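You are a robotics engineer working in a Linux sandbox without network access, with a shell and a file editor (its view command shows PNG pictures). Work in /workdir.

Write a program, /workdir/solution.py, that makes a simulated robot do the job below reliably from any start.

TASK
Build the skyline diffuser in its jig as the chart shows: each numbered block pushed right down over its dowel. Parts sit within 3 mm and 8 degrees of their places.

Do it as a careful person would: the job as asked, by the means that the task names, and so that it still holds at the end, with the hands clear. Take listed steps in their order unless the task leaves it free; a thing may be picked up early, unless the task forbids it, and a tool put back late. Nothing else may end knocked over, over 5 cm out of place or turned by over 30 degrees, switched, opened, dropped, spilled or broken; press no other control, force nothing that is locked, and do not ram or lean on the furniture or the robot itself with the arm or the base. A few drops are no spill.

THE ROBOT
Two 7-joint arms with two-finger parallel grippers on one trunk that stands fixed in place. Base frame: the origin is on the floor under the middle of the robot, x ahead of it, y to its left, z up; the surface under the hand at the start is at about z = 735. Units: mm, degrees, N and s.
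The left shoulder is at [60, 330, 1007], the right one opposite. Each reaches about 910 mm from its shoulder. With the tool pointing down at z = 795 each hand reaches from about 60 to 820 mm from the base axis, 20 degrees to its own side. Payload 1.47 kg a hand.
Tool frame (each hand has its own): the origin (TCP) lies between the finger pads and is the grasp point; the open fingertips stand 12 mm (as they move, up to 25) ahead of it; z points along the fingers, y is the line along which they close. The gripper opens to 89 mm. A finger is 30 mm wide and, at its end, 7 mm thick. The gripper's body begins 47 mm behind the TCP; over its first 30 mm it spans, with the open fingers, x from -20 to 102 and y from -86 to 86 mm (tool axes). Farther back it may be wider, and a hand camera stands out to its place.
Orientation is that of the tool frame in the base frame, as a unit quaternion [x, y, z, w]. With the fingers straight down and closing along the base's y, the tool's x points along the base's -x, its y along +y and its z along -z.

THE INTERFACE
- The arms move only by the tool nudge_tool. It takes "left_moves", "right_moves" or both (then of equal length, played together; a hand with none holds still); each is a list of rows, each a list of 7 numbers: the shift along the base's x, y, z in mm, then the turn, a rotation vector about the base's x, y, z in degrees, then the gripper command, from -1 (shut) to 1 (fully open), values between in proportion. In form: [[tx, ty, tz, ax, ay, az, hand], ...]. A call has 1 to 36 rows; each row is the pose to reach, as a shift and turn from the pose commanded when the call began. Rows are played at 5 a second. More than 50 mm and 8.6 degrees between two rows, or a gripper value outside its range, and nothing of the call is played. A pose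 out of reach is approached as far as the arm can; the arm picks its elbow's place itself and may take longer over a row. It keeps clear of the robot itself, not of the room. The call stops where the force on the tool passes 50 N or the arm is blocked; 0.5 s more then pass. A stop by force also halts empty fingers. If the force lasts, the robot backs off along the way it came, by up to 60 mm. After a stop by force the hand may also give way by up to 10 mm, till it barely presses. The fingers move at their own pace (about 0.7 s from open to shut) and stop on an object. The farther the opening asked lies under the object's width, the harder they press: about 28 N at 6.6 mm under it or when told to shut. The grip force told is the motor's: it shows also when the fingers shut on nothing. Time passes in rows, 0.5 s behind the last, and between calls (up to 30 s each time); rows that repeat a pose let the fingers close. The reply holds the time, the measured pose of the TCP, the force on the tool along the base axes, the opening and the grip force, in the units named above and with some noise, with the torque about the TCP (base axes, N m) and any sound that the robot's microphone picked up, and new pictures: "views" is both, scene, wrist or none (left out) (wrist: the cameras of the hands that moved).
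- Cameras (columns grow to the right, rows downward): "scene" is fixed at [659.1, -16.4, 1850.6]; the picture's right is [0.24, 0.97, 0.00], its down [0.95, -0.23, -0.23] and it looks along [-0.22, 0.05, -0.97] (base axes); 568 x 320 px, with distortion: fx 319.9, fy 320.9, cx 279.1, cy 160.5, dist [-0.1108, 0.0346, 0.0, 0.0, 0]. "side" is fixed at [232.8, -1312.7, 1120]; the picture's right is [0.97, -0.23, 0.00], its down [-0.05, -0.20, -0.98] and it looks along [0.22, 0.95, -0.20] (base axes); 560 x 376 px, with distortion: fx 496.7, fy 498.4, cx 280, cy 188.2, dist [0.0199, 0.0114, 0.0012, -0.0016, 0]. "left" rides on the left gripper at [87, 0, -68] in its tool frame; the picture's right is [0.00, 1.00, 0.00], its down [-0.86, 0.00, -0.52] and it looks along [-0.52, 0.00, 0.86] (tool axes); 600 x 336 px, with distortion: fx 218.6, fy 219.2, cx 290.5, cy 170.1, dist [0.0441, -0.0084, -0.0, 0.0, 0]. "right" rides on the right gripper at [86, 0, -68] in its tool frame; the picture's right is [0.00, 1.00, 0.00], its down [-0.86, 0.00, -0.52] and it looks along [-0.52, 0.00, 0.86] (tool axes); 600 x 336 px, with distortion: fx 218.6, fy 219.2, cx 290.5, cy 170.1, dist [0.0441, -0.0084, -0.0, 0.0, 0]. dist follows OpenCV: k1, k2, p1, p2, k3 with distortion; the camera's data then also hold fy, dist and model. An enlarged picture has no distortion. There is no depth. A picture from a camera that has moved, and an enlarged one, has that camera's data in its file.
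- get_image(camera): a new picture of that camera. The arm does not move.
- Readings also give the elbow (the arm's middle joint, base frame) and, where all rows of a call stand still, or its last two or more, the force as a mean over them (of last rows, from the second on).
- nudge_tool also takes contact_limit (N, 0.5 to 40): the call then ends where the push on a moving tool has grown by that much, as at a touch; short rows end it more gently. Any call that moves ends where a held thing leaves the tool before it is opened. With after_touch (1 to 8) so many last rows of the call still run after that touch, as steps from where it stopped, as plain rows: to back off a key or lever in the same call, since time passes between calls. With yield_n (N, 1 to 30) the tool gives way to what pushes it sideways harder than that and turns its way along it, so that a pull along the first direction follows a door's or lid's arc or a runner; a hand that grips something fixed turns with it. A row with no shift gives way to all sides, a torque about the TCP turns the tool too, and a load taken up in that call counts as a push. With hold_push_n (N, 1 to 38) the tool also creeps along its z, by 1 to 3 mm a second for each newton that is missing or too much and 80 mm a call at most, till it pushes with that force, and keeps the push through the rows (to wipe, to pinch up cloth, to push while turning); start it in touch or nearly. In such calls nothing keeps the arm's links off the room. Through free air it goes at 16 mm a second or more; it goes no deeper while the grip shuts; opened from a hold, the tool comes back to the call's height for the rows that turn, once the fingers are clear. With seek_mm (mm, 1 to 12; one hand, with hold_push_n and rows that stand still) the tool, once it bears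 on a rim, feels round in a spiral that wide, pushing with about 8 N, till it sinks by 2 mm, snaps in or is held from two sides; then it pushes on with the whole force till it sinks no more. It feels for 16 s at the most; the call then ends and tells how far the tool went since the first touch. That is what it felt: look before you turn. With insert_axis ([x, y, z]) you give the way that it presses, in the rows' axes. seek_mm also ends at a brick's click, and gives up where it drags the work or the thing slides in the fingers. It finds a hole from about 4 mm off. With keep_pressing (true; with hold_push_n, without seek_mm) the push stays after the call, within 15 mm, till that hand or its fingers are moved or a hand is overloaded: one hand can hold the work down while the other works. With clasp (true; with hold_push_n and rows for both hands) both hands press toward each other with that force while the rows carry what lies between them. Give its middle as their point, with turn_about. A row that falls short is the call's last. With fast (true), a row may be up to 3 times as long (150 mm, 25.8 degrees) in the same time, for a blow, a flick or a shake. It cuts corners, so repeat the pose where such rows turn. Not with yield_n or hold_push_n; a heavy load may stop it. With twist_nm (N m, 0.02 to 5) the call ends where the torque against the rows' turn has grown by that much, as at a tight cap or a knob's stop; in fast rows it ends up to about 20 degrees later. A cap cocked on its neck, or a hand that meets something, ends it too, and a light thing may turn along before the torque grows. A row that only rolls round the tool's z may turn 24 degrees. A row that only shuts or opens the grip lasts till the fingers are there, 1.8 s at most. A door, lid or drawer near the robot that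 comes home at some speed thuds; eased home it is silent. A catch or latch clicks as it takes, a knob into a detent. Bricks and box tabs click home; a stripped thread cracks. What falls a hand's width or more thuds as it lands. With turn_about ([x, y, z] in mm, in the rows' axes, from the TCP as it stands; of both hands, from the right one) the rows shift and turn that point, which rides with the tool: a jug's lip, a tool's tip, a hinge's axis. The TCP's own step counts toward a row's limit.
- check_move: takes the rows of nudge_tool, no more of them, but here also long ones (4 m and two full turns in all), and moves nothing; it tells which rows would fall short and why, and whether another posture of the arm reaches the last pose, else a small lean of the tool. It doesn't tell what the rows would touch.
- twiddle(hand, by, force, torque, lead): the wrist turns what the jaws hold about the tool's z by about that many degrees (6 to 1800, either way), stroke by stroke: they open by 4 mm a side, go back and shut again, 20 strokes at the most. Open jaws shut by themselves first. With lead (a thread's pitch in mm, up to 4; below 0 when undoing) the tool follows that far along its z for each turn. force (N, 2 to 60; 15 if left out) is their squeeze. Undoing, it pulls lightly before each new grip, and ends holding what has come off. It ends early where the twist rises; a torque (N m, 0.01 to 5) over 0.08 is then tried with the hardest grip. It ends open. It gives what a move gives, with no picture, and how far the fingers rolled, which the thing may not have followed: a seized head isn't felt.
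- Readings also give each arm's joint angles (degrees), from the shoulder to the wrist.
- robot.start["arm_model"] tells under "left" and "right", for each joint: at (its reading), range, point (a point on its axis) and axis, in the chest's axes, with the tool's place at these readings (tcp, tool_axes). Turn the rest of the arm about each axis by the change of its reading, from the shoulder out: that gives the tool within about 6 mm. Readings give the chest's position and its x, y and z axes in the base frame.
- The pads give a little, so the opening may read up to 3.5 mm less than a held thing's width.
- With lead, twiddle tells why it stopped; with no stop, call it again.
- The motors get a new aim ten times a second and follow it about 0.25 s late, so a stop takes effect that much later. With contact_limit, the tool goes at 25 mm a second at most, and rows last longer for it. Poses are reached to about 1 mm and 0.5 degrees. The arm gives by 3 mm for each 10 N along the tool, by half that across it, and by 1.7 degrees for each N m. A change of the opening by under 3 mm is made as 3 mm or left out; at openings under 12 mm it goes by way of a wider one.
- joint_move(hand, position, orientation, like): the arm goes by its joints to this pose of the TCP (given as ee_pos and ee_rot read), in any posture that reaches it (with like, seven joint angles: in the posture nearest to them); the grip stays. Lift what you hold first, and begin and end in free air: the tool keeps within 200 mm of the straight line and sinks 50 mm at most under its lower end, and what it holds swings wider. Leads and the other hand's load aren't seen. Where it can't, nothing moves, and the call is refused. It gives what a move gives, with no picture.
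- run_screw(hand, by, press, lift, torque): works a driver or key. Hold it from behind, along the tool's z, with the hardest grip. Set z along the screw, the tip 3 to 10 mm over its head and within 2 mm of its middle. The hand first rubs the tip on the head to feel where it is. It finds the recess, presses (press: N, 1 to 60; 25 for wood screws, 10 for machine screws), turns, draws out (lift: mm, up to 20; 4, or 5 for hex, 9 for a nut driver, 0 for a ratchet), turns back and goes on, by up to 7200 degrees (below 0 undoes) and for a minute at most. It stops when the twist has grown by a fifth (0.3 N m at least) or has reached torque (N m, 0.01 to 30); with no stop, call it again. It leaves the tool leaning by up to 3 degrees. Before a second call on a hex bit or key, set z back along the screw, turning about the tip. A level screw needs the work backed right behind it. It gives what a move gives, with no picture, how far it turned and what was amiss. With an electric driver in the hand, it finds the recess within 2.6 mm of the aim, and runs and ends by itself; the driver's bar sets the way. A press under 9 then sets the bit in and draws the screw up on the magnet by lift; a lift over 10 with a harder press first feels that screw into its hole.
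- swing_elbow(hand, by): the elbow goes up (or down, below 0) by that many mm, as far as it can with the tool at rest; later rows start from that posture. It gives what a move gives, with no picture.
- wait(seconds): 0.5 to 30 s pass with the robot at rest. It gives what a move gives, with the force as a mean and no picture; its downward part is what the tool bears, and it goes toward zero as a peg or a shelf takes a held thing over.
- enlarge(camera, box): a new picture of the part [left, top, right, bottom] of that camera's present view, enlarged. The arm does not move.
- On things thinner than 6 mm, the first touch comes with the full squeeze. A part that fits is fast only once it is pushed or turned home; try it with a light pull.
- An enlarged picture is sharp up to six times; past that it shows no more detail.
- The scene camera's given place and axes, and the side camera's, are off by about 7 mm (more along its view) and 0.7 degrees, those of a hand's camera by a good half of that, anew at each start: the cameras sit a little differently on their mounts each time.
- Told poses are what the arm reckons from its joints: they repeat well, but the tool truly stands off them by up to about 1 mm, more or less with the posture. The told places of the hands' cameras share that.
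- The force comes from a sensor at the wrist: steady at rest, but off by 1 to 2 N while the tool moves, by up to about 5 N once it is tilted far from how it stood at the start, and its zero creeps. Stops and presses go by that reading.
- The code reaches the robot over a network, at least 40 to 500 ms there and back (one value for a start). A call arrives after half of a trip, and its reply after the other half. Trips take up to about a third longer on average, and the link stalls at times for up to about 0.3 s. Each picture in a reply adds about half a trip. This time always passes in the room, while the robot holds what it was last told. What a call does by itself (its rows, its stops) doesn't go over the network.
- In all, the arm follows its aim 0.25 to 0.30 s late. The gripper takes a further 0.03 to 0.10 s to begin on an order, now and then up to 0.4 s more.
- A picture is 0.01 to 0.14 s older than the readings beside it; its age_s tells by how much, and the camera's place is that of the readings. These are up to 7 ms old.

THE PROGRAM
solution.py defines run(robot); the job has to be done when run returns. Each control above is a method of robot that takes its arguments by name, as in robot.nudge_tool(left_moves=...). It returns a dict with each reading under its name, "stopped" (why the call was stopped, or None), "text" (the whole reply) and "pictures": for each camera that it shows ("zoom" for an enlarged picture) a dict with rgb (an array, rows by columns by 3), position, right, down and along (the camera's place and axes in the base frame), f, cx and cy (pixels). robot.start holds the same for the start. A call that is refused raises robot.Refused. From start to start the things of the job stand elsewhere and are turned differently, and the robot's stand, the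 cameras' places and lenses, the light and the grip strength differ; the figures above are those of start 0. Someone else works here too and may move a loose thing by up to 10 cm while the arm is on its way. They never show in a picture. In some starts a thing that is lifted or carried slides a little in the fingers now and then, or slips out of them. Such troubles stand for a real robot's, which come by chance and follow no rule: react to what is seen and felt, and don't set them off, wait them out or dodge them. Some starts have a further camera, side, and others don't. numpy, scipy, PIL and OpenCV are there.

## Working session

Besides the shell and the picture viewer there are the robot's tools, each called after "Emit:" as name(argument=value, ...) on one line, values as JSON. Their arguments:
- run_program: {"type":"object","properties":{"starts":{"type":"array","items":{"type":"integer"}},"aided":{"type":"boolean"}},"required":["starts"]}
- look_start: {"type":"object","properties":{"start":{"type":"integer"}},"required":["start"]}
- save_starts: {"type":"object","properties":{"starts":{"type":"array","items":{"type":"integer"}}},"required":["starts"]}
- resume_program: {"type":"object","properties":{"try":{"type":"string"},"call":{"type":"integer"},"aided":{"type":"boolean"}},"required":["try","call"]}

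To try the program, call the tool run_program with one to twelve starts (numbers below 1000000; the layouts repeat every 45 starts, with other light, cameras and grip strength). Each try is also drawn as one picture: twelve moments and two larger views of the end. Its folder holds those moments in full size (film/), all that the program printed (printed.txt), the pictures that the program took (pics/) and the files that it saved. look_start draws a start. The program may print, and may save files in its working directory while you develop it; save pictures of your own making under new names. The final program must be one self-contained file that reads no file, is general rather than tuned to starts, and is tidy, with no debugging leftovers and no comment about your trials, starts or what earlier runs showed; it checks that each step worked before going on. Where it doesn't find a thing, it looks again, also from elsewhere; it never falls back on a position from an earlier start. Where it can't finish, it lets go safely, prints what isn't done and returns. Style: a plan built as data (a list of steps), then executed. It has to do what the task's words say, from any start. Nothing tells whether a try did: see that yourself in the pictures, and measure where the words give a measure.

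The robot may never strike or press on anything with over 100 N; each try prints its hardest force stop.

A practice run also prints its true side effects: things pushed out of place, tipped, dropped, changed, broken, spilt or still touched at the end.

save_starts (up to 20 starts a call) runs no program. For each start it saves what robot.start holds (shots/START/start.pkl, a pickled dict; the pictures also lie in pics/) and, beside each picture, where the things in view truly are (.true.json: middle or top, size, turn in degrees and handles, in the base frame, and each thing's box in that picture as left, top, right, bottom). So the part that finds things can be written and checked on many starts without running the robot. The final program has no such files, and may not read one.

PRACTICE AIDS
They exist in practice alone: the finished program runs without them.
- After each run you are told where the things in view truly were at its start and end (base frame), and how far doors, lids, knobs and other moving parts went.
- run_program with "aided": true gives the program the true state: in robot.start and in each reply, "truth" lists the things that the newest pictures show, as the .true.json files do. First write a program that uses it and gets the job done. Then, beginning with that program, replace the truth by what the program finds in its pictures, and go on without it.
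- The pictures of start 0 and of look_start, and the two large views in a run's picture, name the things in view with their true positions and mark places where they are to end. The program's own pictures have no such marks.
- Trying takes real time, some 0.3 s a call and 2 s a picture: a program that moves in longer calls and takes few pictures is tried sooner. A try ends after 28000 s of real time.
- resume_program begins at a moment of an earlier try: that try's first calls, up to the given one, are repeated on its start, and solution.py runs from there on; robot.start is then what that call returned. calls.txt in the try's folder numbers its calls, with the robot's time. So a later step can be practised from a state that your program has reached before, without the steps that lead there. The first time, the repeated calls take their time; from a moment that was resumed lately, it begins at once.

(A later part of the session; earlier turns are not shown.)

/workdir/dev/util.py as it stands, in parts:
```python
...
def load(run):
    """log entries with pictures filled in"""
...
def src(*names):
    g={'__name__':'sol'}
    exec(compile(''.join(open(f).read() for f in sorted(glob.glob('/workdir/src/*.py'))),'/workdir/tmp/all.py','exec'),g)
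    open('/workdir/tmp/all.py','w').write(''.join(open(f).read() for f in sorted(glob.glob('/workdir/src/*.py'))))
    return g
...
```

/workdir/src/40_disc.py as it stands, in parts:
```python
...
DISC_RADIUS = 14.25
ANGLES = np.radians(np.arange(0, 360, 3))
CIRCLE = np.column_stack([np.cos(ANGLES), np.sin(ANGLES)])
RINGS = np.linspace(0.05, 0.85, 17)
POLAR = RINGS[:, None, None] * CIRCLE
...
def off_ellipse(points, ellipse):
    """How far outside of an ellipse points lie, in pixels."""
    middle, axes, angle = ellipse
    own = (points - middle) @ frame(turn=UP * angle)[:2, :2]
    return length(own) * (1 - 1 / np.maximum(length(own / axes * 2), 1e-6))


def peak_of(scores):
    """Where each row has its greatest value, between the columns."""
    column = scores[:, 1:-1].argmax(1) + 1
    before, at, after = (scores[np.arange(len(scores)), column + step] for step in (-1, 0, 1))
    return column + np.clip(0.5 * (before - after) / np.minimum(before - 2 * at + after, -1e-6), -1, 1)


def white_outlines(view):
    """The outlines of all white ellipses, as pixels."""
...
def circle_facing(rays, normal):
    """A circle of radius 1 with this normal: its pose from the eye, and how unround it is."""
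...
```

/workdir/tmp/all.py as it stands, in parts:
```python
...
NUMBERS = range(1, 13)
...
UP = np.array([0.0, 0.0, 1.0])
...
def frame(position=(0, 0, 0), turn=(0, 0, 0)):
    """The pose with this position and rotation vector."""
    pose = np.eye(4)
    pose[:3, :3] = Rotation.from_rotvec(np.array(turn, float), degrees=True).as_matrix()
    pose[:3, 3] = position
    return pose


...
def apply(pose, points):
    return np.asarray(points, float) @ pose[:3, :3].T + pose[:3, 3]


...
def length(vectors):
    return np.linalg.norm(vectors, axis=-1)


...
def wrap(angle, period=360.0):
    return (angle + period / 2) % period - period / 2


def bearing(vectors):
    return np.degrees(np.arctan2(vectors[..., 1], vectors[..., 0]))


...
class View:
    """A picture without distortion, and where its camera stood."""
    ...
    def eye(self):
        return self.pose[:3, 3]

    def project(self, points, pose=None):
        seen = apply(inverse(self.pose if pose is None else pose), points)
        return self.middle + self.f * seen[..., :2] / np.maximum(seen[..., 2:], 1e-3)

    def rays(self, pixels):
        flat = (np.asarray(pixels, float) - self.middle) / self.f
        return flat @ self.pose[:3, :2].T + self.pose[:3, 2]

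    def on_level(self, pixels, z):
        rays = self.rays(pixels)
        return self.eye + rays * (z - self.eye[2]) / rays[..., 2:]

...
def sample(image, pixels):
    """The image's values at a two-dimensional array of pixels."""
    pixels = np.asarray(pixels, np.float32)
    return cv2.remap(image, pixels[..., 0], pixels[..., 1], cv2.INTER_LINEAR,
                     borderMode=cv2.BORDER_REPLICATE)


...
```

```bash
cd /workdir; cat src/20_view.py src/30_board.py src/40_disc.py; cat dev/logwrap.py dev/util.py dev/e4.py
```

```text
# ---------------------------------------------------------------------------- pictures

def camera_pose(picture):
    u, _, v = np.linalg.svd(np.column_stack([picture[axis] for axis in ("right", "down", "along")]))
    pose = frame(picture["position"])
    pose[:3, :3] = u @ v
    return pose


class View:
    """A picture without distortion, and where its camera stood."""

    def __init__(self, picture, mount_error=np.eye(4)):
        self.rgb = np.ascontiguousarray(picture["rgb"])
        self.f, self.middle = picture["f"], np.array([picture["cx"], picture["cy"]])
        self.told = camera_pose(picture)
        self.pose = self.told @ mount_error

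    @property
    def eye(self):
        return self.pose[:3, 3]

    def project(self, points, pose=None):
        seen = apply(inverse(self.pose if pose is None else pose), points)
        return self.middle + self.f * seen[..., :2] / np.maximum(seen[..., 2:], 1e-3)

    def rays(self, pixels):
        flat = (np.asarray(pixels, float) - self.middle) / self.f
        return flat @ self.pose[:3, :2].T + self.pose[:3, 2]

    def on_level(self, pixels, z):
        rays = self.rays(pixels)
        return self.eye + rays * (z - self.eye[2]) / rays[..., 2:]

    def shows(self, points, margin=2):
        pixels = self.project(points)
        return ((pixels > margin) & (pixels < np.array(self.rgb.shape[1::-1]) - 1 - margin)).all(-1)


def sample(image, pixels):
    """The image's values at a two-dimensional array of pixels."""
    pixels = np.asarray(pixels, np.float32)
    return cv2.remap(image, pixels[..., 0], pixels[..., 1], cv2.INTER_LINEAR,
                     borderMode=cv2.BORDER_REPLICATE)


def photograph(arm, around=None):
    """A picture by the hand's camera, of all that it sees or enlarged about some points."""
    rows, columns = arm.lens["rgb"].shape[:2]
    box = np.array([0, 0, columns, rows])
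    if around is not None:
        pixels = View(arm.lens).project(around, arm.pose @ arm.mount).reshape(-1, 2)
        middle = (pixels.min(0) + pixels.max(0)) / 2
        half = np.maximum(np.ptp(pixels, axis=0) / 2 + 6, 28)
        middle = np.clip(middle, 28, box[2:] - 28)
        box = np.clip(np.r_[middle - half, middle + half], 0, np.tile(box[2:], 2))
    reply = arm.robot.enlarge(camera=arm.side, box=[int(edge) for edge in box])
    return View(reply["pictures"]["zoom"], arm.mount_error)


# ---------------------------------------------------------------------------- the board

DOWEL_MIDDLES = DOWELS + UP * 5.7


def dowel_spots(view):
    """Pixels of the small bright things on a dark ground, at the size that dowels have."""
    level = TABLE + BOARD_THICKNESS + DOWEL_MIDDLES[0, 2]
    x, y = np.meshgrid(np.arange(150, 1000, 0.7), np.arange(-750, 750, 0.7))
    ground = np.dstack([x, y, np.full(x.shape, level)])
    red = sample(view.rgb[..., 0], view.project(ground))
    behind = cv2.morphologyEx(red, cv2.MORPH_OPEN, np.ones((29, 29), np.uint8)).astype(float)
    peak = cv2.dilate(red, np.ones((21, 21), np.uint8)).astype(float)
    bright = (red > 0.72 * behind + 0.28 * peak) & (peak > 1.8 * behind + 20)
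    _, _, stats, middles = cv2.connectedComponentsWithStats(bright.astype(np.uint8))
    area, width, depth = (stats[:, [4, 2, 3]] * [0.49, 0.7, 0.7]).T
    fits = (area > 45) & (area < 300) & (area > 0.5 * width * depth) & (abs(width - depth) < 14)
    spots = np.column_stack([middles[fits] * 0.7 + [150, -750], np.full(fits.sum(), level)])
    return spots[view.shows(spots, 7 * view.f / (view.eye[2] - level))]


def match_dowels(spots, board, reach):
    """For each dowel its nearest spot, and whether that is within reach."""
    apart = length(apply(board, DOWEL_MIDDLES)[:, None, :2] - spots[:, :2])
    return spots[apart.argmin(1)], apart.min(1) < reach


def find_board(view):
    """The board's rough pose from its twelve dowels and its brass plate, or None."""
    spots = dowel_spots(view)
    for a, b in itertools.permutations(spots, 2):
        if abs(length(a - b) - 3 * DOWEL_PITCH) > 7:
            continue
        board = frame((a + b) / 2 * [1, 1, 0] + UP * (TABLE + BOARD_THICKNESS),
                      UP * (bearing(a - b) - 90))
        plate = apply(board, [[(x, y, 0) for x in range(-82, -73, 2) for y in range(-28, 29, 4)]])
        if match_dowels(spots, board, 5)[1].sum() >= 11 and view.shows(plate).all():
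            red, _, blue = sample(view.rgb, view.project(plate))[0].mean(0)
            if red > 1.6 * blue + 10:
                return board
    return None


def calibrate(views, board):
    """Fits a hand camera's true seat, and the board as that hand reckons it, to views of it."""
    sightings = []
    for view in views:
        spots, rough = dowel_spots(view), find_board(view)
        if rough is not None and difference(rough, board)[0] < 40:
            nearest, found = match_dowels(spots, rough, 5)
            sightings.append((view, DOWEL_MIDDLES[found], view.project(nearest[found])))
    if len(sightings) < 4:
        return None

    def unpack(values):
        return frame(values[:3], values[3:6]), board @ frame(values[6:9], UP * values[9])

    def misses(values):
        mount_error, fitted = unpack(values)
        sways = values[10:].reshape(-1, 3)
        pixels = [view.project(apply(fitted, dowels) + sway, view.told @ mount_error) - seen
                  for (view, dowels, seen), sway in zip(sightings, sways)]
        return np.r_[np.concatenate(pixels).ravel() / 0.25, values[:3] / 3, values[3:6] / 0.35,
                     values[8] / 0.5, sways.ravel() / 0.35]

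    fit = least_squares(misses, np.zeros(10 + 3 * len(sightings)))
    fit = least_squares(misses, fit.x, loss="soft_l1")
    calibrate.info = (len(sightings), np.median(abs(fit.fun)), fit.x[10:].reshape(-1,3))
    return unpack(fit.x) if np.median(abs(fit.fun)) < 2 else None


# ---------------------------------------------------------------------------- numbered discs

DISC_RADIUS = 14.25
ANGLES = np.radians(np.arange(0, 360, 3))
CIRCLE = np.column_stack([np.cos(ANGLES), np.sin(ANGLES)])
RINGS = np.linspace(0.05, 0.85, 17)
POLAR = RINGS[:, None, None] * CIRCLE


def ellipse_points(ellipse):
    middle, axes, angle = ellipse
    return middle + (CIRCLE * axes / 2) @ frame(turn=UP * angle)[:2, :2].T


def off_ellipse(points, ellipse):
    """How far outside of an ellipse points lie, in pixels."""
    middle, axes, angle = ellipse
    own = (points - middle) @ frame(turn=UP * angle)[:2, :2]
    return length(own) * (1 - 1 / np.maximum(length(own / axes * 2), 1e-6))


def peak_of(scores):
    """Where each row has its greatest value, between the columns."""
    column = scores[:, 1:-1].argmax(1) + 1
    before, at, after = (scores[np.arange(len(scores)), column + step] for step in (-1, 0, 1))
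    return column + np.clip(0.5 * (before - after) / np.minimum(before - 2 * at + after, -1e-6), -1, 1)


def white_outlines(view):
    """The outlines of all white ellipses, as pixels."""
    blue = cv2.GaussianBlur(view.rgb[..., 2].astype(np.float32), (0, 0), 0.6)
    ellipses = []
    for level in range(70, 250, 10):
        contours, tree = cv2.findContours((blue > level).astype(np.uint8), cv2.RETR_CCOMP,
                                          cv2.CHAIN_APPROX_NONE)
        for contour, (_, _, _, parent) in zip(contours, tree[0] if contours else []):
            if parent >= 0 or len(contour) < 30:
                continue
            points = contour[:, 0].astype(np.float32)
            ellipse = cv2.fitEllipse(points)
            short, long = sorted(ellipse[1])
            if short > max(8, 0.2 * long):
                rough = np.percentile(abs(off_ellipse(points, ellipse)), 90)
                if rough < 0.55 + 0.012 * short:
                    ellipses.append((rough / short, ellipse))
    outlines = []
    for _, ellipse in sorted(ellipses, key=lambda pair: pair[0]):
        middle, short = np.array(ellipse[0]), min(ellipse[1])
        if any(length(outline.mean(0) - middle) < short / 3 for outline in outlines):
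            continue
        rough = ellipse_points(ellipse)
        outward = unit(rough - middle)
        steps = np.linspace(-1, 1, 21) * (2 + 0.03 * short)
        profiles = sample(blue, rough[:, None] + steps[:, None] * outward[:, None])
        drop = cv2.GaussianBlur(-np.gradient(profiles, axis=1), (0, 0), 1.5)
        outline = rough + outward * np.interp(peak_of(drop), range(21), steps)[:, None]
        misses = abs(off_ellipse(outline, cv2.fitEllipse(outline.astype(np.float32))))
        outlines.append(outline[misses < 3 * np.median(misses)])
    return outlines


def circle_normals(rays):
    """The two ways in which a circle can face whose outline lies on these rays."""
    x, y, z = unit(rays).T
    a, b, c, d, e, f = np.linalg.svd(np.column_stack(
        [x * x, y * y, z * z, 2 * x * y, 2 * x * z, 2 * y * z]), full_matrices=False)[2][-1]
    cone = np.array([[a, d, e], [d, b, f], [e, f, c]])
    (low, middle, high), axes = np.linalg.eigh(-cone * np.sign(np.linalg.det(cone)))
    along = axes[:, 0] * -np.sign(axes[:, 0] @ rays.mean(0)) * np.sqrt((middle - low) / (high - low))
    across = axes[:, 2] * np.sqrt((high - middle) / (high - low))
    return [along + across, along - across]


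def circle_facing(rays, normal):
    """A circle of radius 1 with this normal: its pose from the eye, and how unround it is."""
    pose = np.eye(4)
    pose[:3, :3] = Rotation.align_vectors([normal], [UP])[0].as_matrix()
    own = rays @ pose[:3, :3]
    flat = own[:, :2] / np.maximum(-own[:, 2:], 1e-3)
    middle = np.linalg.lstsq(np.column_stack([2 * flat, np.ones(len(flat))]),
                             (flat ** 2).sum(1), rcond=None)[0][:2]
    radii = length(flat - middle)
    pose[:3, 3] = pose[:3, :3] @ np.r_[middle, -1] / radii.mean()
    return pose, radii.std() / radii.mean()


import pickle as _pickle, traceback as _tb, time as _time
class _Log:
    def __init__(s,robot):
        s._r=robot;s.start=robot.start;s.Refused=robot.Refused;s.log=[('start',{},s._slim(robot.start,True))];s.cpu=_time.process_time()
    def _slim(s,r,keep=False):
        r=dict(r)
        if not keep: r['pictures']={k:dict(p,rgb=None) for k,p in r.get('pictures',{}).items()}
        return r
    def __getattr__(s,name):
        def call(**kw):
            try: r=getattr(s._r,name)(**kw)
            except s._r.Refused as e:
                s.log.append((name,kw,('refused',str(e))));print('REFUSED',name,e);raise
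            s.log.append((name,kw,s._slim(r)));return r
        return call
_run=run
def run(robot):
    L=_Log(robot)
    try: _run(L)
    finally:
        _pickle.dump(L.log,open('log.pkl','wb'))
        print('cpu %.0f s, calls %d'%(_time.process_time()-L.cpu,len(L.log)))
import sys,glob,pickle,json,os,numpy as np,cv2
def load(run):
    """log entries with pictures filled in"""
    L=pickle.load(open(run+'/log.pkl','rb'))
    files=[f for f in sorted(glob.glob(run+'/pics/*.png')) if not os.path.basename(f).startswith('000_')]
    files.sort(key=lambda f:int(os.path.basename(f).split('_')[0]))
    i=0
    for name,kw,r in L[1:]:
        if isinstance(r,dict):
            for k,p in r['pictures'].items():
                p['file']=files[i];i+=1
    assert i==len(files),(i,len(files))
    return L
def pic(p):
    return dict(p,rgb=cv2.imread(p['file'])[:,:,::-1].copy()) if p.get('rgb') is None else p
def sheet(ims,out='tmp/a.png',cols=3,size=(600,336),labels=None):
    o=[]
    for i,im in enumerate(ims):
        im=cv2.resize(np.ascontiguousarray(im[:,:,::-1]),size,interpolation=cv2.INTER_AREA);cv2.putText(im,str(labels[i] if labels else i),(3,15),0,.5,(0,0,255));o.append(im)
    while len(o)%cols:o.append(o[0]*0)
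    cv2.imwrite(out,np.vstack([np.hstack(o[i:i+cols]) for i in range(0,len(o),cols)]))
def src(*names):
    g={'__name__':'sol'}
    exec(compile(''.join(open(f).read() for f in sorted(glob.glob('/workdir/src/*.py'))),'/workdir/tmp/all.py','exec'),g)
    open('/workdir/tmp/all.py','w').write(''.join(open(f).read() for f in sorted(glob.glob('/workdir/src/*.py'))))
    return g
if __name__=='__main__':
    L=load(sys.argv[1]);P=[(i,p) for i,(n,k,r) in enumerate(L) if i and isinstance(r,dict) for p in r['pictures'].values()]
    a=int(sys.argv[2]) if len(sys.argv)>2 else 0;b=int(sys.argv[3]) if len(sys.argv)>3 else 999
    P=[x for x in P if a<=x[0]<=b]
    sheet([pic(p)['rgb'] for i,p in P],cols=4,size=(450,252),labels=[i for i,p in P])

def run(robot):
    arms=[Arm(robot,s) for s in HANDS]
    for a in arms:
        a.go(at_height(a.aim,max(1060,a.aim[2,3])),tool_pose((480,a.sign*300,1060),0,31))
    T={t['name']:t for t in robot.start['truth']}
    for a in arms:
        r=robot.enlarge(camera=a.side,box=[0,0,600,336])
        for t in r['truth']: T[t['name']]=t
    r=robot.enlarge(camera='scene',box=[0,0,568,320])
    for t in r['truth']: T[t['name']]=t
    B=np.array(T['diffuser board']['centre'])+[10,0,6]
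    cube=np.array(list(itertools.product((-1,1),(-1,1),(0,))))
    for a in arms: a.go(tool_pose((330,a.sign*430,1080),0,15))
    for a in arms:
        def look(cam,head,tilt,around):
            P=tool_pose((0,0,0),head,tilt);P=shifted(P,np.array(cam)-(P@a.mount)[:3,3])
            try: a.go(P)
            except Stopped as e: print('STOP',e,P[:3,3],head,tilt)
            return photograph(a,around)
        s=a.sign
        out=float(bearing(B-a.shoulder))
        for dx,dy,z,head,tilt in ((-110,0,1050,out,45),(20,s*110,1030,out+s*60,20),(-20,-s*20,1050,out-s*50,35),(0,0,1020,0,25)):
            look(B*[1,1,0]+[dx,dy,z],head,tilt,B+cube*[85,85,0])
        for dx,dy in ((-90,280),(60,280)):
            look(B*[1,1,0]+[dx,s*dy,1150],0,31,B*[1,1,0]+[dx,s*dy,800]+cube*[120,200,0])
        if s<0:
            look(B*[1,1,0]+[-50,-200,1100],0,55,B*[1,1,0]+[230,-220,868]+cube*[130,200,0])
        a.go(tool_pose((330,a.sign*430,1080),0,15))
```

```bash
cd /workdir; python3 dev/util.py runs/010_start2; ls shots/0 shots/0/pics; cat tmp/t3.py | head -80
```

```text
shots/0:
pics
start.pkl

shots/0/pics:
000_left.json
000_left.png
000_left.true.json
000_right.json
000_right.png
000_right.true.json
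000_scene.json
000_scene.png
000_scene.true.json
000_side.json
000_side.png
000_side.true.json
import sys;sys.path.insert(0,'dev')
from util import *
globals().update(src())
import time
np.set_printoptions(suppress=True,precision=2,linewidth=200)
D=pickle.load(open('tmp/D.pkl','rb'))
G=np.dstack(np.meshgrid(np.linspace(-1,1,96),np.linspace(1,-1,96))+(np.zeros((96,96)),))
pat={n:[] for n in NUMBERS};rad=[];tt=[]
for run,T,V in D:
    for c,p,M in V:
        if c=='scene': continue
        v=View(p,M);t0=time.time();O=white_outlines(v);tt.append(time.time()-t0)
        for o in O:
            C,e=circle_facing(v.rays(o),UP)
            for n in NUMBERS:
                t=T[n];top=np.add(t['centre'],UP*t['size'][2]/2)
                r=(top[2]-v.eye[2])/C[2,3];q=v.eye+r*C[:3,3]
                if length(q-top)<6:
                    px=v.f*r/length(q-v.eye)
                    rad.append((r,e,px,*(q-top)[:2],n))
                    if px>17 and e<.01:
                        im=sample(v.rgb[...,1],v.project(apply(frame(q,UP*t['yaw']),G*r))).astype(float)
                        m=length(G)<.85;lo,hi=np.percentile(im[m],[2,80]);pat[n].append(np.clip((hi-im)/(hi-lo),0,1)*(length(G)<.9))
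rad=np.array(rad);print('time',np.mean(tt),len(rad))
for a,b in((0,10),(10,15),(15,20),(20,30),(30,99)):
    k=(rad[:,2]>a)&(rad[:,2]<=b);print(a,b,k.sum(),np.median(rad[k],0),rad[k].std(0))
print([len(p) for p in pat.values()])
B=[np.median(pat[n],0) for n in NUMBERS]
# chart: triangulate the discs
order=[9,6,4,7,3,2,10,11,1,5,12,8];cp={n:[] for n in NUMBERS}
for run,T,V in D:
    v=View(V[-1][1],V[-1][2]);O=[o for o in white_outlines(v) if np.ptp(o[:,0])>25]
    N=[[n for n in circle_normals(v.rays(o))] for o in O]
    n=unit(np.median([min(k,key=lambda n:length(n-[-.8,0,.6])) for k in N],0))
    C=[circle_facing(v.rays(o),n)[0] for o in O];P=np.array([c[:3,3] for c in C])
    d=np.sort(length(P[:,None]-P),1)[:,1]
    print(run,len(O),'normal',n,'lean',np.degrees(np.arcsin(n[2])).round(1),bearing(n).round(1),'pitch/r',np.median(d).round(3),T.get('diffuser chart',{}).get('yaw'))
    if len(O)==12:
        x=unit(np.cross(UP,n));y=np.cross(n,x);k=sorted(range(12),key=lambda i:(-round((P[i]-P.mean(0))@y/2.7),P[i]@x))
        for num,i in zip(order,k):
            im=sample(v.rgb[...,1],v.project(v.eye+20*(P[i]+G[...,:1]*x+G[...,1:2]*y))).astype(float)
            m=length(G)<.85;lo,hi=np.percentile(im[m],[2,80]);cp[num].append(np.clip((hi-im)/(hi-lo),0,1)*(length(G)<.9))
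    if 'diffuser chart' in T:
        t=T['diffuser chart'];F=frame(t['centre'],UP*t['yaw'])
        for r in (22,23,24,25,26):
            q=apply(inverse(F),v.eye+r*P);nn=n@F[:3,:3];off=np.mean(q@nn)
            print('    r',r,'bottom y',((off+132.5*nn[2])/nn[1]).round(1),'top y',((off-132.5*nn[2])/nn[1]).round(1),'x',q[:,0].min().round(),q[:,0].max().round(),'z',q[:,2].min().round()+868)
Cc=[np.median(cp[n],0) for n in NUMBERS]
pickle.dump((B,Cc),open('tmp/glyph.pkl','wb'))
for n in NUMBERS:
    def bb(a):
        ys,xs=np.nonzero(a>.5);return np.array([xs.min(),xs.max(),ys.min(),ys.max()])
    print(n,bb(B[n-1][:74]),bb(Cc[n-1]),bb(B[n-1][74:])+[0,0,74,74])
cv2.imwrite('tmp/a.png',255-255*np.vstack([np.hstack(B),np.hstack(Cc)]))
```

View /workdir/tmp/a.png

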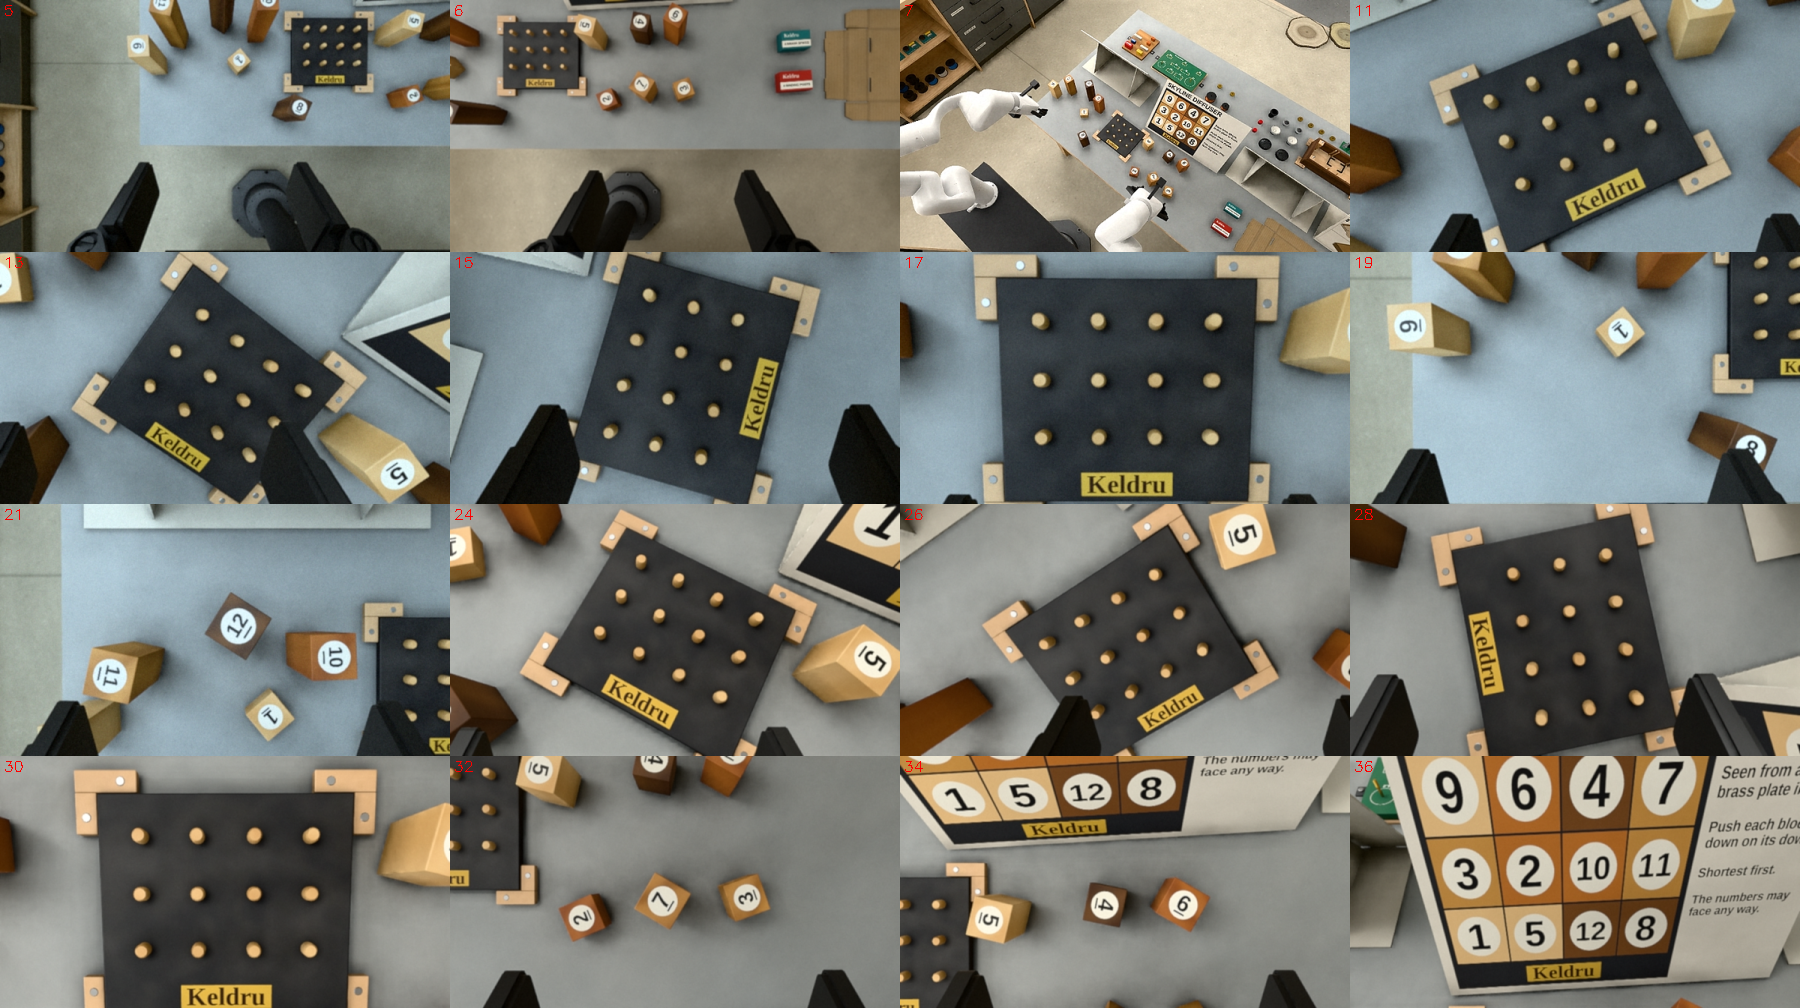

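```bash
cd /workdir; python3 -c "
import pickle,cv2,numpy as np
B,C=pickle.load(open('tmp/glyph.pkl','rb'))
cv2.imwrite('tmp/a.png',255-255*np.vstack([np.hstack(B),np.hstack(C)]))
for n in range(12):
    def bb(a):
        ys,xs=np.nonzero(a>.5);return np.array([xs.min(),xs.max(),ys.min(),ys.max()])
    print(n+1,bb(B[n][:74]),bb(C[n]),bb(B[n][74:])+[0,0,74,74])
"
```

```text
1 [32 65 17 68] [29 68 19 76] [31 64 77 79]
2 [30 64 17 67] [27 67 18 76] [30 65 76 79]
3 [30 64 17 68] [27 66 18 76] [30 65 76 79]
4 [28 67 17 68] [25 70 18 76] [30 65 76 79]
5 [30 65 17 68] [28 67 18 76] [30 65 77 80]
6 [30 63 17 68] [27 66 18 76] [31 64 76 80]
7 [30 64 17 68] [28 67 18 76] [30 65 76 80]
8 [30 64 17 68] [27 66 19 76] [30 65 76 79]
9 [30 64 17 68] [27 66 18 77] [30 65 76 80]
10 [21 75 24 61] [17 78 26 68] [30 65 76 79]
11 [21 76 24 61] [17 79 27 67] [30 65 76 79]
12 [21 75 24 61] [18 78 27 68] [30 65 76 79][ WARN:0@0.013] global loadsave.cpp:1063 imwrite_ Unsupported depth image for selected encoder is fallbacked to CV_8U.
```

View /workdir/tmp/a.png

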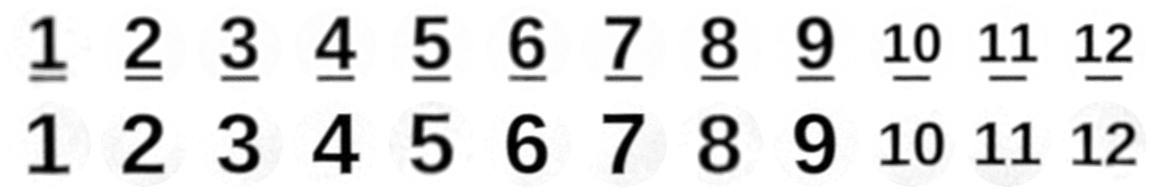

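```bash
cd /workdir; cat > tmp/g2.py <<'E'
import pickle,cv2,numpy as np
B,C=pickle.load(open('tmp/glyph.pkl','rb'))
out=[];ims=[]
for d in range(10):
    u,v=np.meshgrid((np.arange(160)+.5)/160-.5,(np.arange(200)+.5)/200-.5)
    if d: x=47.5+u*47;y=47.3+v*59;src=C[d-1]
    else: x=47.5+(u+.5)*47*.72;y=47.3+v*59*.72;src=C[9]
    im=cv2.remap(src.astype(np.float32),x.astype(np.float32),y.astype(np.float32),cv2.INTER_CUBIC)
    im=cv2.resize(im,(16,20),interpolation=cv2.INTER_AREA)>.5
    out.append(np.packbits(im).tobytes().hex());ims.append(im)
for o in out: print('    "%s",'%o)
cv2.imwrite('tmp/a.png',cv2.resize(255-255*np.hstack(ims).astype(np.uint8),None,fx=6,fy=6,interpolation=0))
E
python3 tmp/g2.py
```

```text
    "07e00ff01ff83c3c381c381c381e781e781e781e781e781e381e381e381c381c3c3c1ff80ff007e0",
    "03c00fc01fc03fc031c001c001c001c001c001c001c001c001c001c001c001c001c007e03ffe3ffe",
    "07e01ff83ff83c3c781c001c003c003c007800f801f003e007800f001e003c007c007ffe7ffe7ffc",
    "0fe01ff03ff8783c703c003c003c003803f003e003f00078003c001c001e781c783c3ffc1ff807e0",
    "00f800f801f801f803f8073806380e381c381838383870387038ffffffffffff0038003800380038",
    "3ffc3ffc3c0038003800380038003bf03ff87e7c383c001e001e001e001e701e783c3ffc1ff007c0",
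    "07e00ff01ff83c3c38107800780070c073f07ff87c3c783c781c781c781c381c3c3c1ff80ff807e0",
    "7ffe7ffe7ffe001c003c0038007000f000e001e001c003c003800780078007000f000f000f000f00",
    "07c01ff03e78383c781c781c381c3c381ff00ff01ef0383c781c701e701e781c781c3e781ff007c0",
    "0fc01ff03ff87838783c703c701c701c783c783c3ffc1fdc0f1c001c001c003c38783ff81ff00fc0",
```

View /workdir/tmp/a.png

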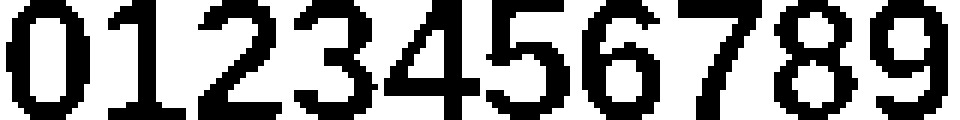

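```bash
cd /workdir; python3 - <<'E'
s=open('src/40_disc.py').read()
s=s.replace('DISC_RADIUS = 14.25\n','DISC_RADIUS = 14.33\n')
s=s.replace('''POLAR = RINGS[:, None, None] * CIRCLE
''','''POLAR = RINGS[:, None, None] * CIRCLE
# The printed digits 0 to 9, as 20 rows of 16 dots.
DIGITS = (
    "07e00ff01ff83c3c381c381c381e781e781e781e781e781e381e381e381c381c3c3c1ff80ff007e0",
    "03c00fc01fc03fc031c001c001c001c001c001c001c001c001c001c001c001c001c007e03ffe3ffe",
    "07e01ff83ff83c3c781c001c003c003c007800f801f003e007800f001e003c007c007ffe7ffe7ffc",
    "0fe01ff03ff8783c703c003c003c003803f003e003f00078003c001c001e781c783c3ffc1ff807e0",
    "00f800f801f801f803f8073806380e381c381838383870387038ffffffffffff0038003800380038",
    "3ffc3ffc3c0038003800380038003bf03ff87e7c383c001e001e001e001e701e783c3ffc1ff007c0",
    "07e00ff01ff83c3c38107800780070c073f07ff87c3c783c781c781c781c381c3c3c1ff80ff807e0",
    "7ffe7ffe7ffe001c003c0038007000f000e001e001c003c003800780078007000f000f000f000f00",
    "07c01ff03e78383c781c781c381c3c381ff00ff01ef0383c781c701e701e781c781c3e781ff007c0",
    "0fc01ff03ff87838783c703c701c701c783c783c3ffc1fdc0f1c001c001c003c38783ff81ff00fc0",
)

Disc = namedtuple("Disc", "number pose match")
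''')
s=s.replace("outlines.append(outline[misses < 3 * np.median(misses)])","outlines.append(outline[misses <= np.fmax(3 * np.median(misses), 0.05)])")
s=s.replace("""        misses = abs(off_ellipse(outline, cv2.fitEllipse(outline.astype(np.float32))))
        outlines.append(outline[misses <= np.fmax(3 * np.median(misses), 0.05)])""","""        misses = abs(off_ellipse(outline, cv2.fitEllipse(outline.astype(np.float32))))
        if np.median(misses) < 0.3 + 0.01 * short:
            outlines.append(outline[misses <= 3 * np.median(misses)])""")
s+='''

def normalised(ink):
    weights = np.broadcast_to(RINGS[:, None], ink.shape)
    ink = (ink - np.average(ink, weights=weights)) * np.sqrt(weights)
    return ink / max(np.linalg.norm(ink), 1e-9)


def print_of(number, size, rise, underlined):
    """The ink of a number on its disc, ring by ring."""
    dots = np.hstack([np.unpackbits(bytearray.fromhex(DIGITS[int(digit)])).reshape(20, 16)
                      for digit in str(number)])
    dots = np.pad(dots, 1).astype(np.float32)
    x, y = np.meshgrid(np.linspace(-1, 1, 101), np.linspace(-1, 1, 101))
    dot = 0.062 * size * (0.72 if number > 9 else 1)
    ink = sample(dots, np.dstack([x, rise - y]) / dot + (np.array(dots.shape[::-1]) - 1) / 2)
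    if underlined:
        ink[(abs(x) < 0.38) & (abs(y + 0.64) < 0.05)] = 1
    return normalised(sample(cv2.GaussianBlur(ink, (0, 0), 2), 50 + 50 * POLAR))


BLOCK_PRINTS = np.array([print_of(number, 0.88, 0.1, True) for number in NUMBERS])
CHART_PRINTS = np.array([print_of(number, 1.0, 0.0, False) for number in NUMBERS])


def read_disc(view, outline, normal, radius, prints, turns=slice(None)):
    """The disc with this outline, given how it faces. Its y is the upright of its number."""
    pose, unround = circle_facing(view.rays(outline), normal)
    pose[:3, 3] = view.eye + radius * pose[:3, 3]
    pixels = view.project(apply(pose, radius * POLAR @ np.eye(2, 3)))
    ink = normalised(-sample(view.rgb[..., 1], pixels).astype(float))
    matches = np.fft.irfft((np.fft.rfft(ink) * np.fft.rfft(prints).conj()).sum(1))
    best = matches.max(1).argmax()
    step = peak_of(np.pad(matches[[best]], [(0, 0), (1, 1)], "wrap"))[0] - 1
    return Disc(NUMBERS[best], pose @ frame(turn=UP * step * 360 / len(ANGLES)),
                matches.max() - 3 * unround)
'''
s=s.replace(", turns=slice(None)","")
open('src/40_disc.py','w').write(s)
E
cat > tmp/t4.py <<'E'
import sys;sys.path.insert(0,'dev')
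from util import *
globals().update(src())
import time
np.set_printoptions(suppress=True,precision=2,linewidth=200)
D=pickle.load(open('tmp/D.pkl','rb'))
rows=[];oth=[]
for run,T,V in D:
    for c,p,M in V:
        v=View(p,M if M is not None else np.eye(4));O=white_outlines(v)
        for o in O:
            d=read_disc(v,o,UP,DISC_RADIUS,BLOCK_PRINTS)
            px=np.ptp(o,axis=0).max()/2
            hit=None
            for n in NUMBERS:
                t=T[n];top=np.add(t['centre'],UP*t['size'][2]/2)
                if length(v.on_level(v.project(d.pose[:3,3]),top[2])-top)<(6 if c!='scene' else 25): hit=n;break
            if hit: rows.append((px,d.number==hit,d.match,wrap(bearing(d.pose[:3,0])-T[hit]['yaw']),*(d.pose[:3,3]-top),length(top-v.eye)))
            else: oth.append((px,d.match))
rows=np.array(rows);oth=np.array(oth)
for a,b in((0,7),(7,10),(10,15),(15,20),(20,30),(30,99)):
    k=(rows[:,0]>a)&(rows[:,0]<=b)
    if k.any():
        g=k&(rows[:,1]>0)
        print(a,b,k.sum(),'wrong',rows[k&~g][:,2],'match',np.percentile(rows[g,2],[0,10,50]),'yaw',np.percentile(rows[g,3],[0,10,50,90,100]),'dz/dist%',np.percentile(100*rows[g,6]/rows[g,7],[0,10,50,90,100]))
print(len(oth),oth[np.argsort(-oth[:,1])[:10]])
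for s in range(45):
    S=pickle.load(open(f'shots/{s}/start.pkl','rb'));p=S['pictures']['scene'];print(s,np.round(p['position']),np.round(p['along'],2),round(p['f']),p['rgb'].shape[:2],end=' | ' if s%2==0 else '\n')
E
python3 tmp/t4.py
```

```text
0 7 8 wrong [-0.35 -0.15 -0.28  0.23] match [0.75 0.76 0.8 ] yaw [0.17 0.17 0.27 0.69 0.83] dz/dist% [1.25 1.28 1.37 1.93 2.17]
7 10 64 wrong [] match [0.8  0.87 0.93] yaw [-3.21 -1.65 -0.28  0.68  1.52] dz/dist% [-1.71 -0.88  0.19  2.1   3.48]
10 15 26 wrong [] match [0.88 0.89 0.94] yaw [-2.41 -1.65 -0.1   0.47  0.78] dz/dist% [-1.02 -0.74  1.45  2.86  3.8 ]
15 20 72 wrong [] match [0.96 0.96 0.97] yaw [-1.9  -0.89 -0.16  0.34  0.82] dz/dist% [-2.23 -1.19 -0.46  0.67  1.33]
20 30 59 wrong [] match [0.93 0.95 0.97] yaw [-1.94 -1.1  -0.23  0.39  0.56] dz/dist% [-1.25 -0.64  0.26  0.84  1.6 ]
945 [[ 9.19  0.96]
 [ 8.47  0.94]
 [10.57  0.94]
 [ 9.8   0.92]
 [ 8.49  0.91]
 [ 8.4   0.89]
 [ 8.97  0.88]
 [ 8.5   0.88]
 [ 8.51  0.85]
 [ 9.05  0.83]]
0 [ 659.  -16. 1851.] [-0.22  0.05 -0.97] 320 (320, 568) | 1 [ 394. -517. 2141.] [ 0.01  0.32 -0.95] 363 (320, 568)
2 [ 251. -347. 2129.] [ 0.33  0.27 -0.91] 394 (320, 568) | 3 [ 408. -315. 1787.] [ 0.32  0.26 -0.91] 341 (320, 568)
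4 [ 129. -489. 2111.] [ 0.3   0.31 -0.9 ] 394 (320, 568) | 5 [  84.  -88. 2117.] [ 0.31 -0.02 -0.95] 394 (320, 568)
6 [ 100. -236. 1756.] [ 0.39  0.17 -0.9 ] 326 (320, 568) | 7 [ 265. -324. 1859.] [ 0.26  0.3  -0.92] 394 (320, 568)
8 [ 331. -428. 1792.] [ 0.2   0.27 -0.94] 306 (320, 568) | 9 [ 669.  -28. 1857.] [-0.09 -0.1  -0.99] 357 (320, 568)
10 [ 552. -410. 1789.] [-0.07  0.25 -0.97] 232 (320, 568) | 11 [ 329.   58. 1795.] [ 0.3  -0.07 -0.95] 356 (320, 568)
12 [ 690.  -77. 1806.] [-0.2   0.12 -0.97] 233 (320, 568) | 13 [ 458.  180. 1870.] [ 0.04 -0.12 -0.99] 218 (320, 568)
14 [ 345. -145. 1802.] [ 0.28  0.06 -0.96] 381 (320, 568) | 15 [ 328. -360. 1784.] [ 0.23  0.38 -0.9 ] 298 (320, 568)
16 [ 643.   44. 1832.] [-0.01 -0.14 -0.99] 276 (320, 568) | 17 [ 397. -172. 1828.] [ 0.19  0.13 -0.97] 318 (320, 568)
18 [ 582. -258. 1855.] [-0.02  0.13 -0.99] 238 (320, 568) | 19 [ 518. -209. 1984.] [ 0.08  0.03 -1.  ] 378 (320, 568)
20 [ 804. -227. 1802.] [-0.28  0.14 -0.95] 257 (320, 568) | 21 [ 568. -193. 1844.] [-0.11  0.22 -0.97] 207 (320, 568)
22 [ 542.  178. 1865.] [-0.01 -0.21 -0.98] 237 (320, 568) | 23 [  50.  243. 1916.] [ 0.39 -0.27 -0.88] 390 (320, 568)
24 [ 468. -239. 1835.] [ 0.    0.21 -0.98] 267 (320, 568) | 25 [ 541. -349. 1804.] [-0.    0.2  -0.98] 241 (320, 568)
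26 [ 333.  -70. 1877.] [ 0.2   0.09 -0.98] 347 (320, 568) | 27 [ 417.  133. 1829.] [ 0.19 -0.05 -0.98] 269 (320, 568)
28 [  71. -250. 2077.] [ 0.31  0.23 -0.92] 394 (320, 568) | 29 [ 540.  104. 2198.] [-0.03 -0.05 -1.  ] 394 (320, 568)
30 [ 776. -167. 1773.] [-0.26  0.21 -0.94] 242 (320, 568) | 31 [ 818.   94. 1790.] [-0.32 -0.15 -0.94] 394 (320, 568)
32 [ 563. -307. 1803.] [-0.11  0.25 -0.96] 251 (320, 568) | 33 [ 593.  207. 1767.] [-0.15 -0.2  -0.97] 306 (320, 568)
34 [ 682.   73. 1780.] [-0.21 -0.22 -0.95] 360 (320, 568) | 35 [ 158. -192. 2154.] [ 0.32  0.11 -0.94] 394 (320, 568)
36 [ 524. -197. 1820.] [-0.04  0.16 -0.99] 229 (320, 568) | 37 [ 746.  -49. 1840.] [-0.2   0.03 -0.98] 364 (320, 568)
38 [ 528.   70. 1852.] [ 0.03 -0.04 -1.  ] 255 (320, 568) | 39 [ 890. -100. 1785.] [-0.25  0.14 -0.96] 305 (320, 568)
40 [ 784. -481. 2117.] [-0.19  0.27 -0.94] 346 (320, 568) | 41 [ 289. -228. 1807.] [ 0.24  0.24 -0.94] 324 (320, 568)
42 [ 317. -224. 1867.] [ 0.23  0.11 -0.97] 323 (320, 568) | 43 [ 654. -303. 1770.] [-0.1   0.26 -0.96] 238 (320, 568)
44 [  58. -364. 2134.] [ 0.37  0.22 -0.9 ] 394 (320, 568) | 
```

```bash
cd /workdir; cat > tmp/t5.py <<'E'
import sys;sys.path.insert(0,'dev')
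from util import *
globals().update(src())
np.set_printoptions(suppress=True,precision=1,linewidth=200)
D=pickle.load(open('tmp/D.pkl','rb'))
oth=[]
for run,T,V in D:
    for i,(c,p,M) in enumerate(V):
        v=View(p,M if M is not None else np.eye(4));O=white_outlines(v)
        for o in O:
            d=read_disc(v,o,UP,DISC_RADIUS,BLOCK_PRINTS)
            t=T[d.number];top=np.add(t['centre'],UP*t['size'][2]/2)
            e=v.on_level(v.project(d.pose[:3,3]),top[2])-top
            if length(e)>(6 if c!='scene' else 25):
                oth.append(d.match)
                if d.match>.55: print(run,i,c,d.number,round(d.match,2),e,d.pose[:3,3]-top,np.ptp(o,axis=0))
E
python3 tmp/t5.py; grep -il "moved\|someone" runs/010*/*.txt | head
```

```text
runs/009_start10 1 right 1 0.6 [ 306.7 -367.8    0. ] [ 211.8 -378.9  182.5] [30.2 29.7]
runs/009_start19 0 left 8 0.92 [ 1.8 -5.7  0. ] [ 2.4  8.9 11. ] [19.6 19.6]
runs/010_start15 0 left 5 0.88 [ 3.4 -6.6  0. ] [ 1.9 -2.2  3.3] [17.7 17.9]
runs/010_start15 0 left 2 0.89 [ 3.1 -5.9  0. ] [1.3 6.  9.7] [16.8 16.5]
runs/010_start15 2 scene 4 0.55 [333.3 101.4   0. ] [ 17.8  33.2 500. ] [13.8 13.9]
runs/010_start15 2 scene 7 0.67 [449.2 -28.4   0. ] [156.1 -56.6 464.6] [14.8 14.1]
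runs/010_start2 0 left 5 0.83 [ 5.2 -6.   0. ] [1.8 0.2 5.2] [18.1 17.6]
runs/010_start2 0 left 2 0.85 [ 3.  -6.2  0. ] [-0.6 15.3 18.3] [17.  16.9]
runs/010_start2 2 scene 2 0.59 [371.2  21.5   0. ] [ 57.8 -76.  595.6] [11.5 11.4]
runs/010_start2 2 scene 4 0.66 [272.7  41.1   0. ] [-96.3 -34.2 631.2] [12.9 12.5]
runs/010_start2 2 scene 8 0.57 [ 446.6 -269.3    0. ] [ 106.5 -370.9  584.5] [12.2 11.9]
runs/010_start2 2 scene 7 0.73 [404.2 -24.1   0. ] [ 52.4 -63.1 598.5] [13.1 12.2]
runs/010_start2 2 scene 9 0.57 [ 199.3 -732.9   -0. ] [ -29.  -759.6  473.9] [12.  11.1]
runs/010_start2 15 right 1 0.58 [ 218.5 -329.5    0. ] [ 104.1 -379.2  173.5] [57.2 51.4]
runs/010_start27 0 left 2 0.81 [ 0.  -8.9  0. ] [-5.5 15.4 19.5] [16.8 16.7]
runs/010_start31 0 left 2 0.91 [-0.4 -6.1  0. ] [ 2.7  6.1 10.6] [17.  16.8]
runs/010_start42 0 left 10 0.94 [ 4.2 -4.7  0. ] [-0.8  3.8  9.4] [21.  21.1]
runs/010_start42 1 right 6 0.96 [ 7.4 -3.6  0. ] [ 4.3 -0.2  4.5] [18.4 18.2]
runs/010_start42 1 right 3 0.94 [ 6.1 -3.5  0. ] [ 5.4 -2.1  1.9] [16.7 16.9]
runs/010_start42 2 scene 2 0.64 [393.3  81.8   0. ] [105.6 108.7 505.9] [13.7 11.8]
runs/010_start42 2 scene 9 0.59 [ 381.8 -428.2    0. ] [ 136.7 -433.2  430.1] [12.9 11.8]
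runs/010_start42 2 scene 6 0.61 [239.8 273.7   0. ] [-89.2 303.  512.3] [14.1 12.7]
runs/010_start42 2 scene 7 0.62 [326.2  74.6   0. ] [  1.3 173.7 507.6] [15. 13.]
runs/010_start42 2 scene 4 0.57 [275.3  51.7   0. ] [-67.9 119.3 535.6] [14.7 12.6]
runs/010_start42 2 scene 6 0.64 [241.  345.7   0. ] [-87.8 340.  511.2] [13.9 12.9]
runs/010_start7 0 left 2 0.88 [ 3.3 -5.3  0. ] [ 1.1 10.9 12.3] [17. 17.]
runs/010_start7 2 scene 4 0.59 [401.1  26.5   0. ] [ 44.9  21.8 534. ] [17.8 17. ]
runs/010_start7 2 scene 7 0.72 [ 475.4 -160.5    0. ] [ 147.5 -130.6  500.8] [18.2 17.2]
runs/010_start7 2 scene 9 0.56 [ 337.6 -601.2    0. ] [ 144.4 -585.5  374.4] [15.3 15.8]
runs/010_start7 2 scene 1 0.58 [ 377.  -277.8    0. ] [ 132.3 -339.9  446.7] [13.3 14.5]
runs/010_start7 2 scene 3 0.78 [ 18.4 -17.2   0. ] [ 19.3 -17.3  -2.3] [9.8 9.7]
```

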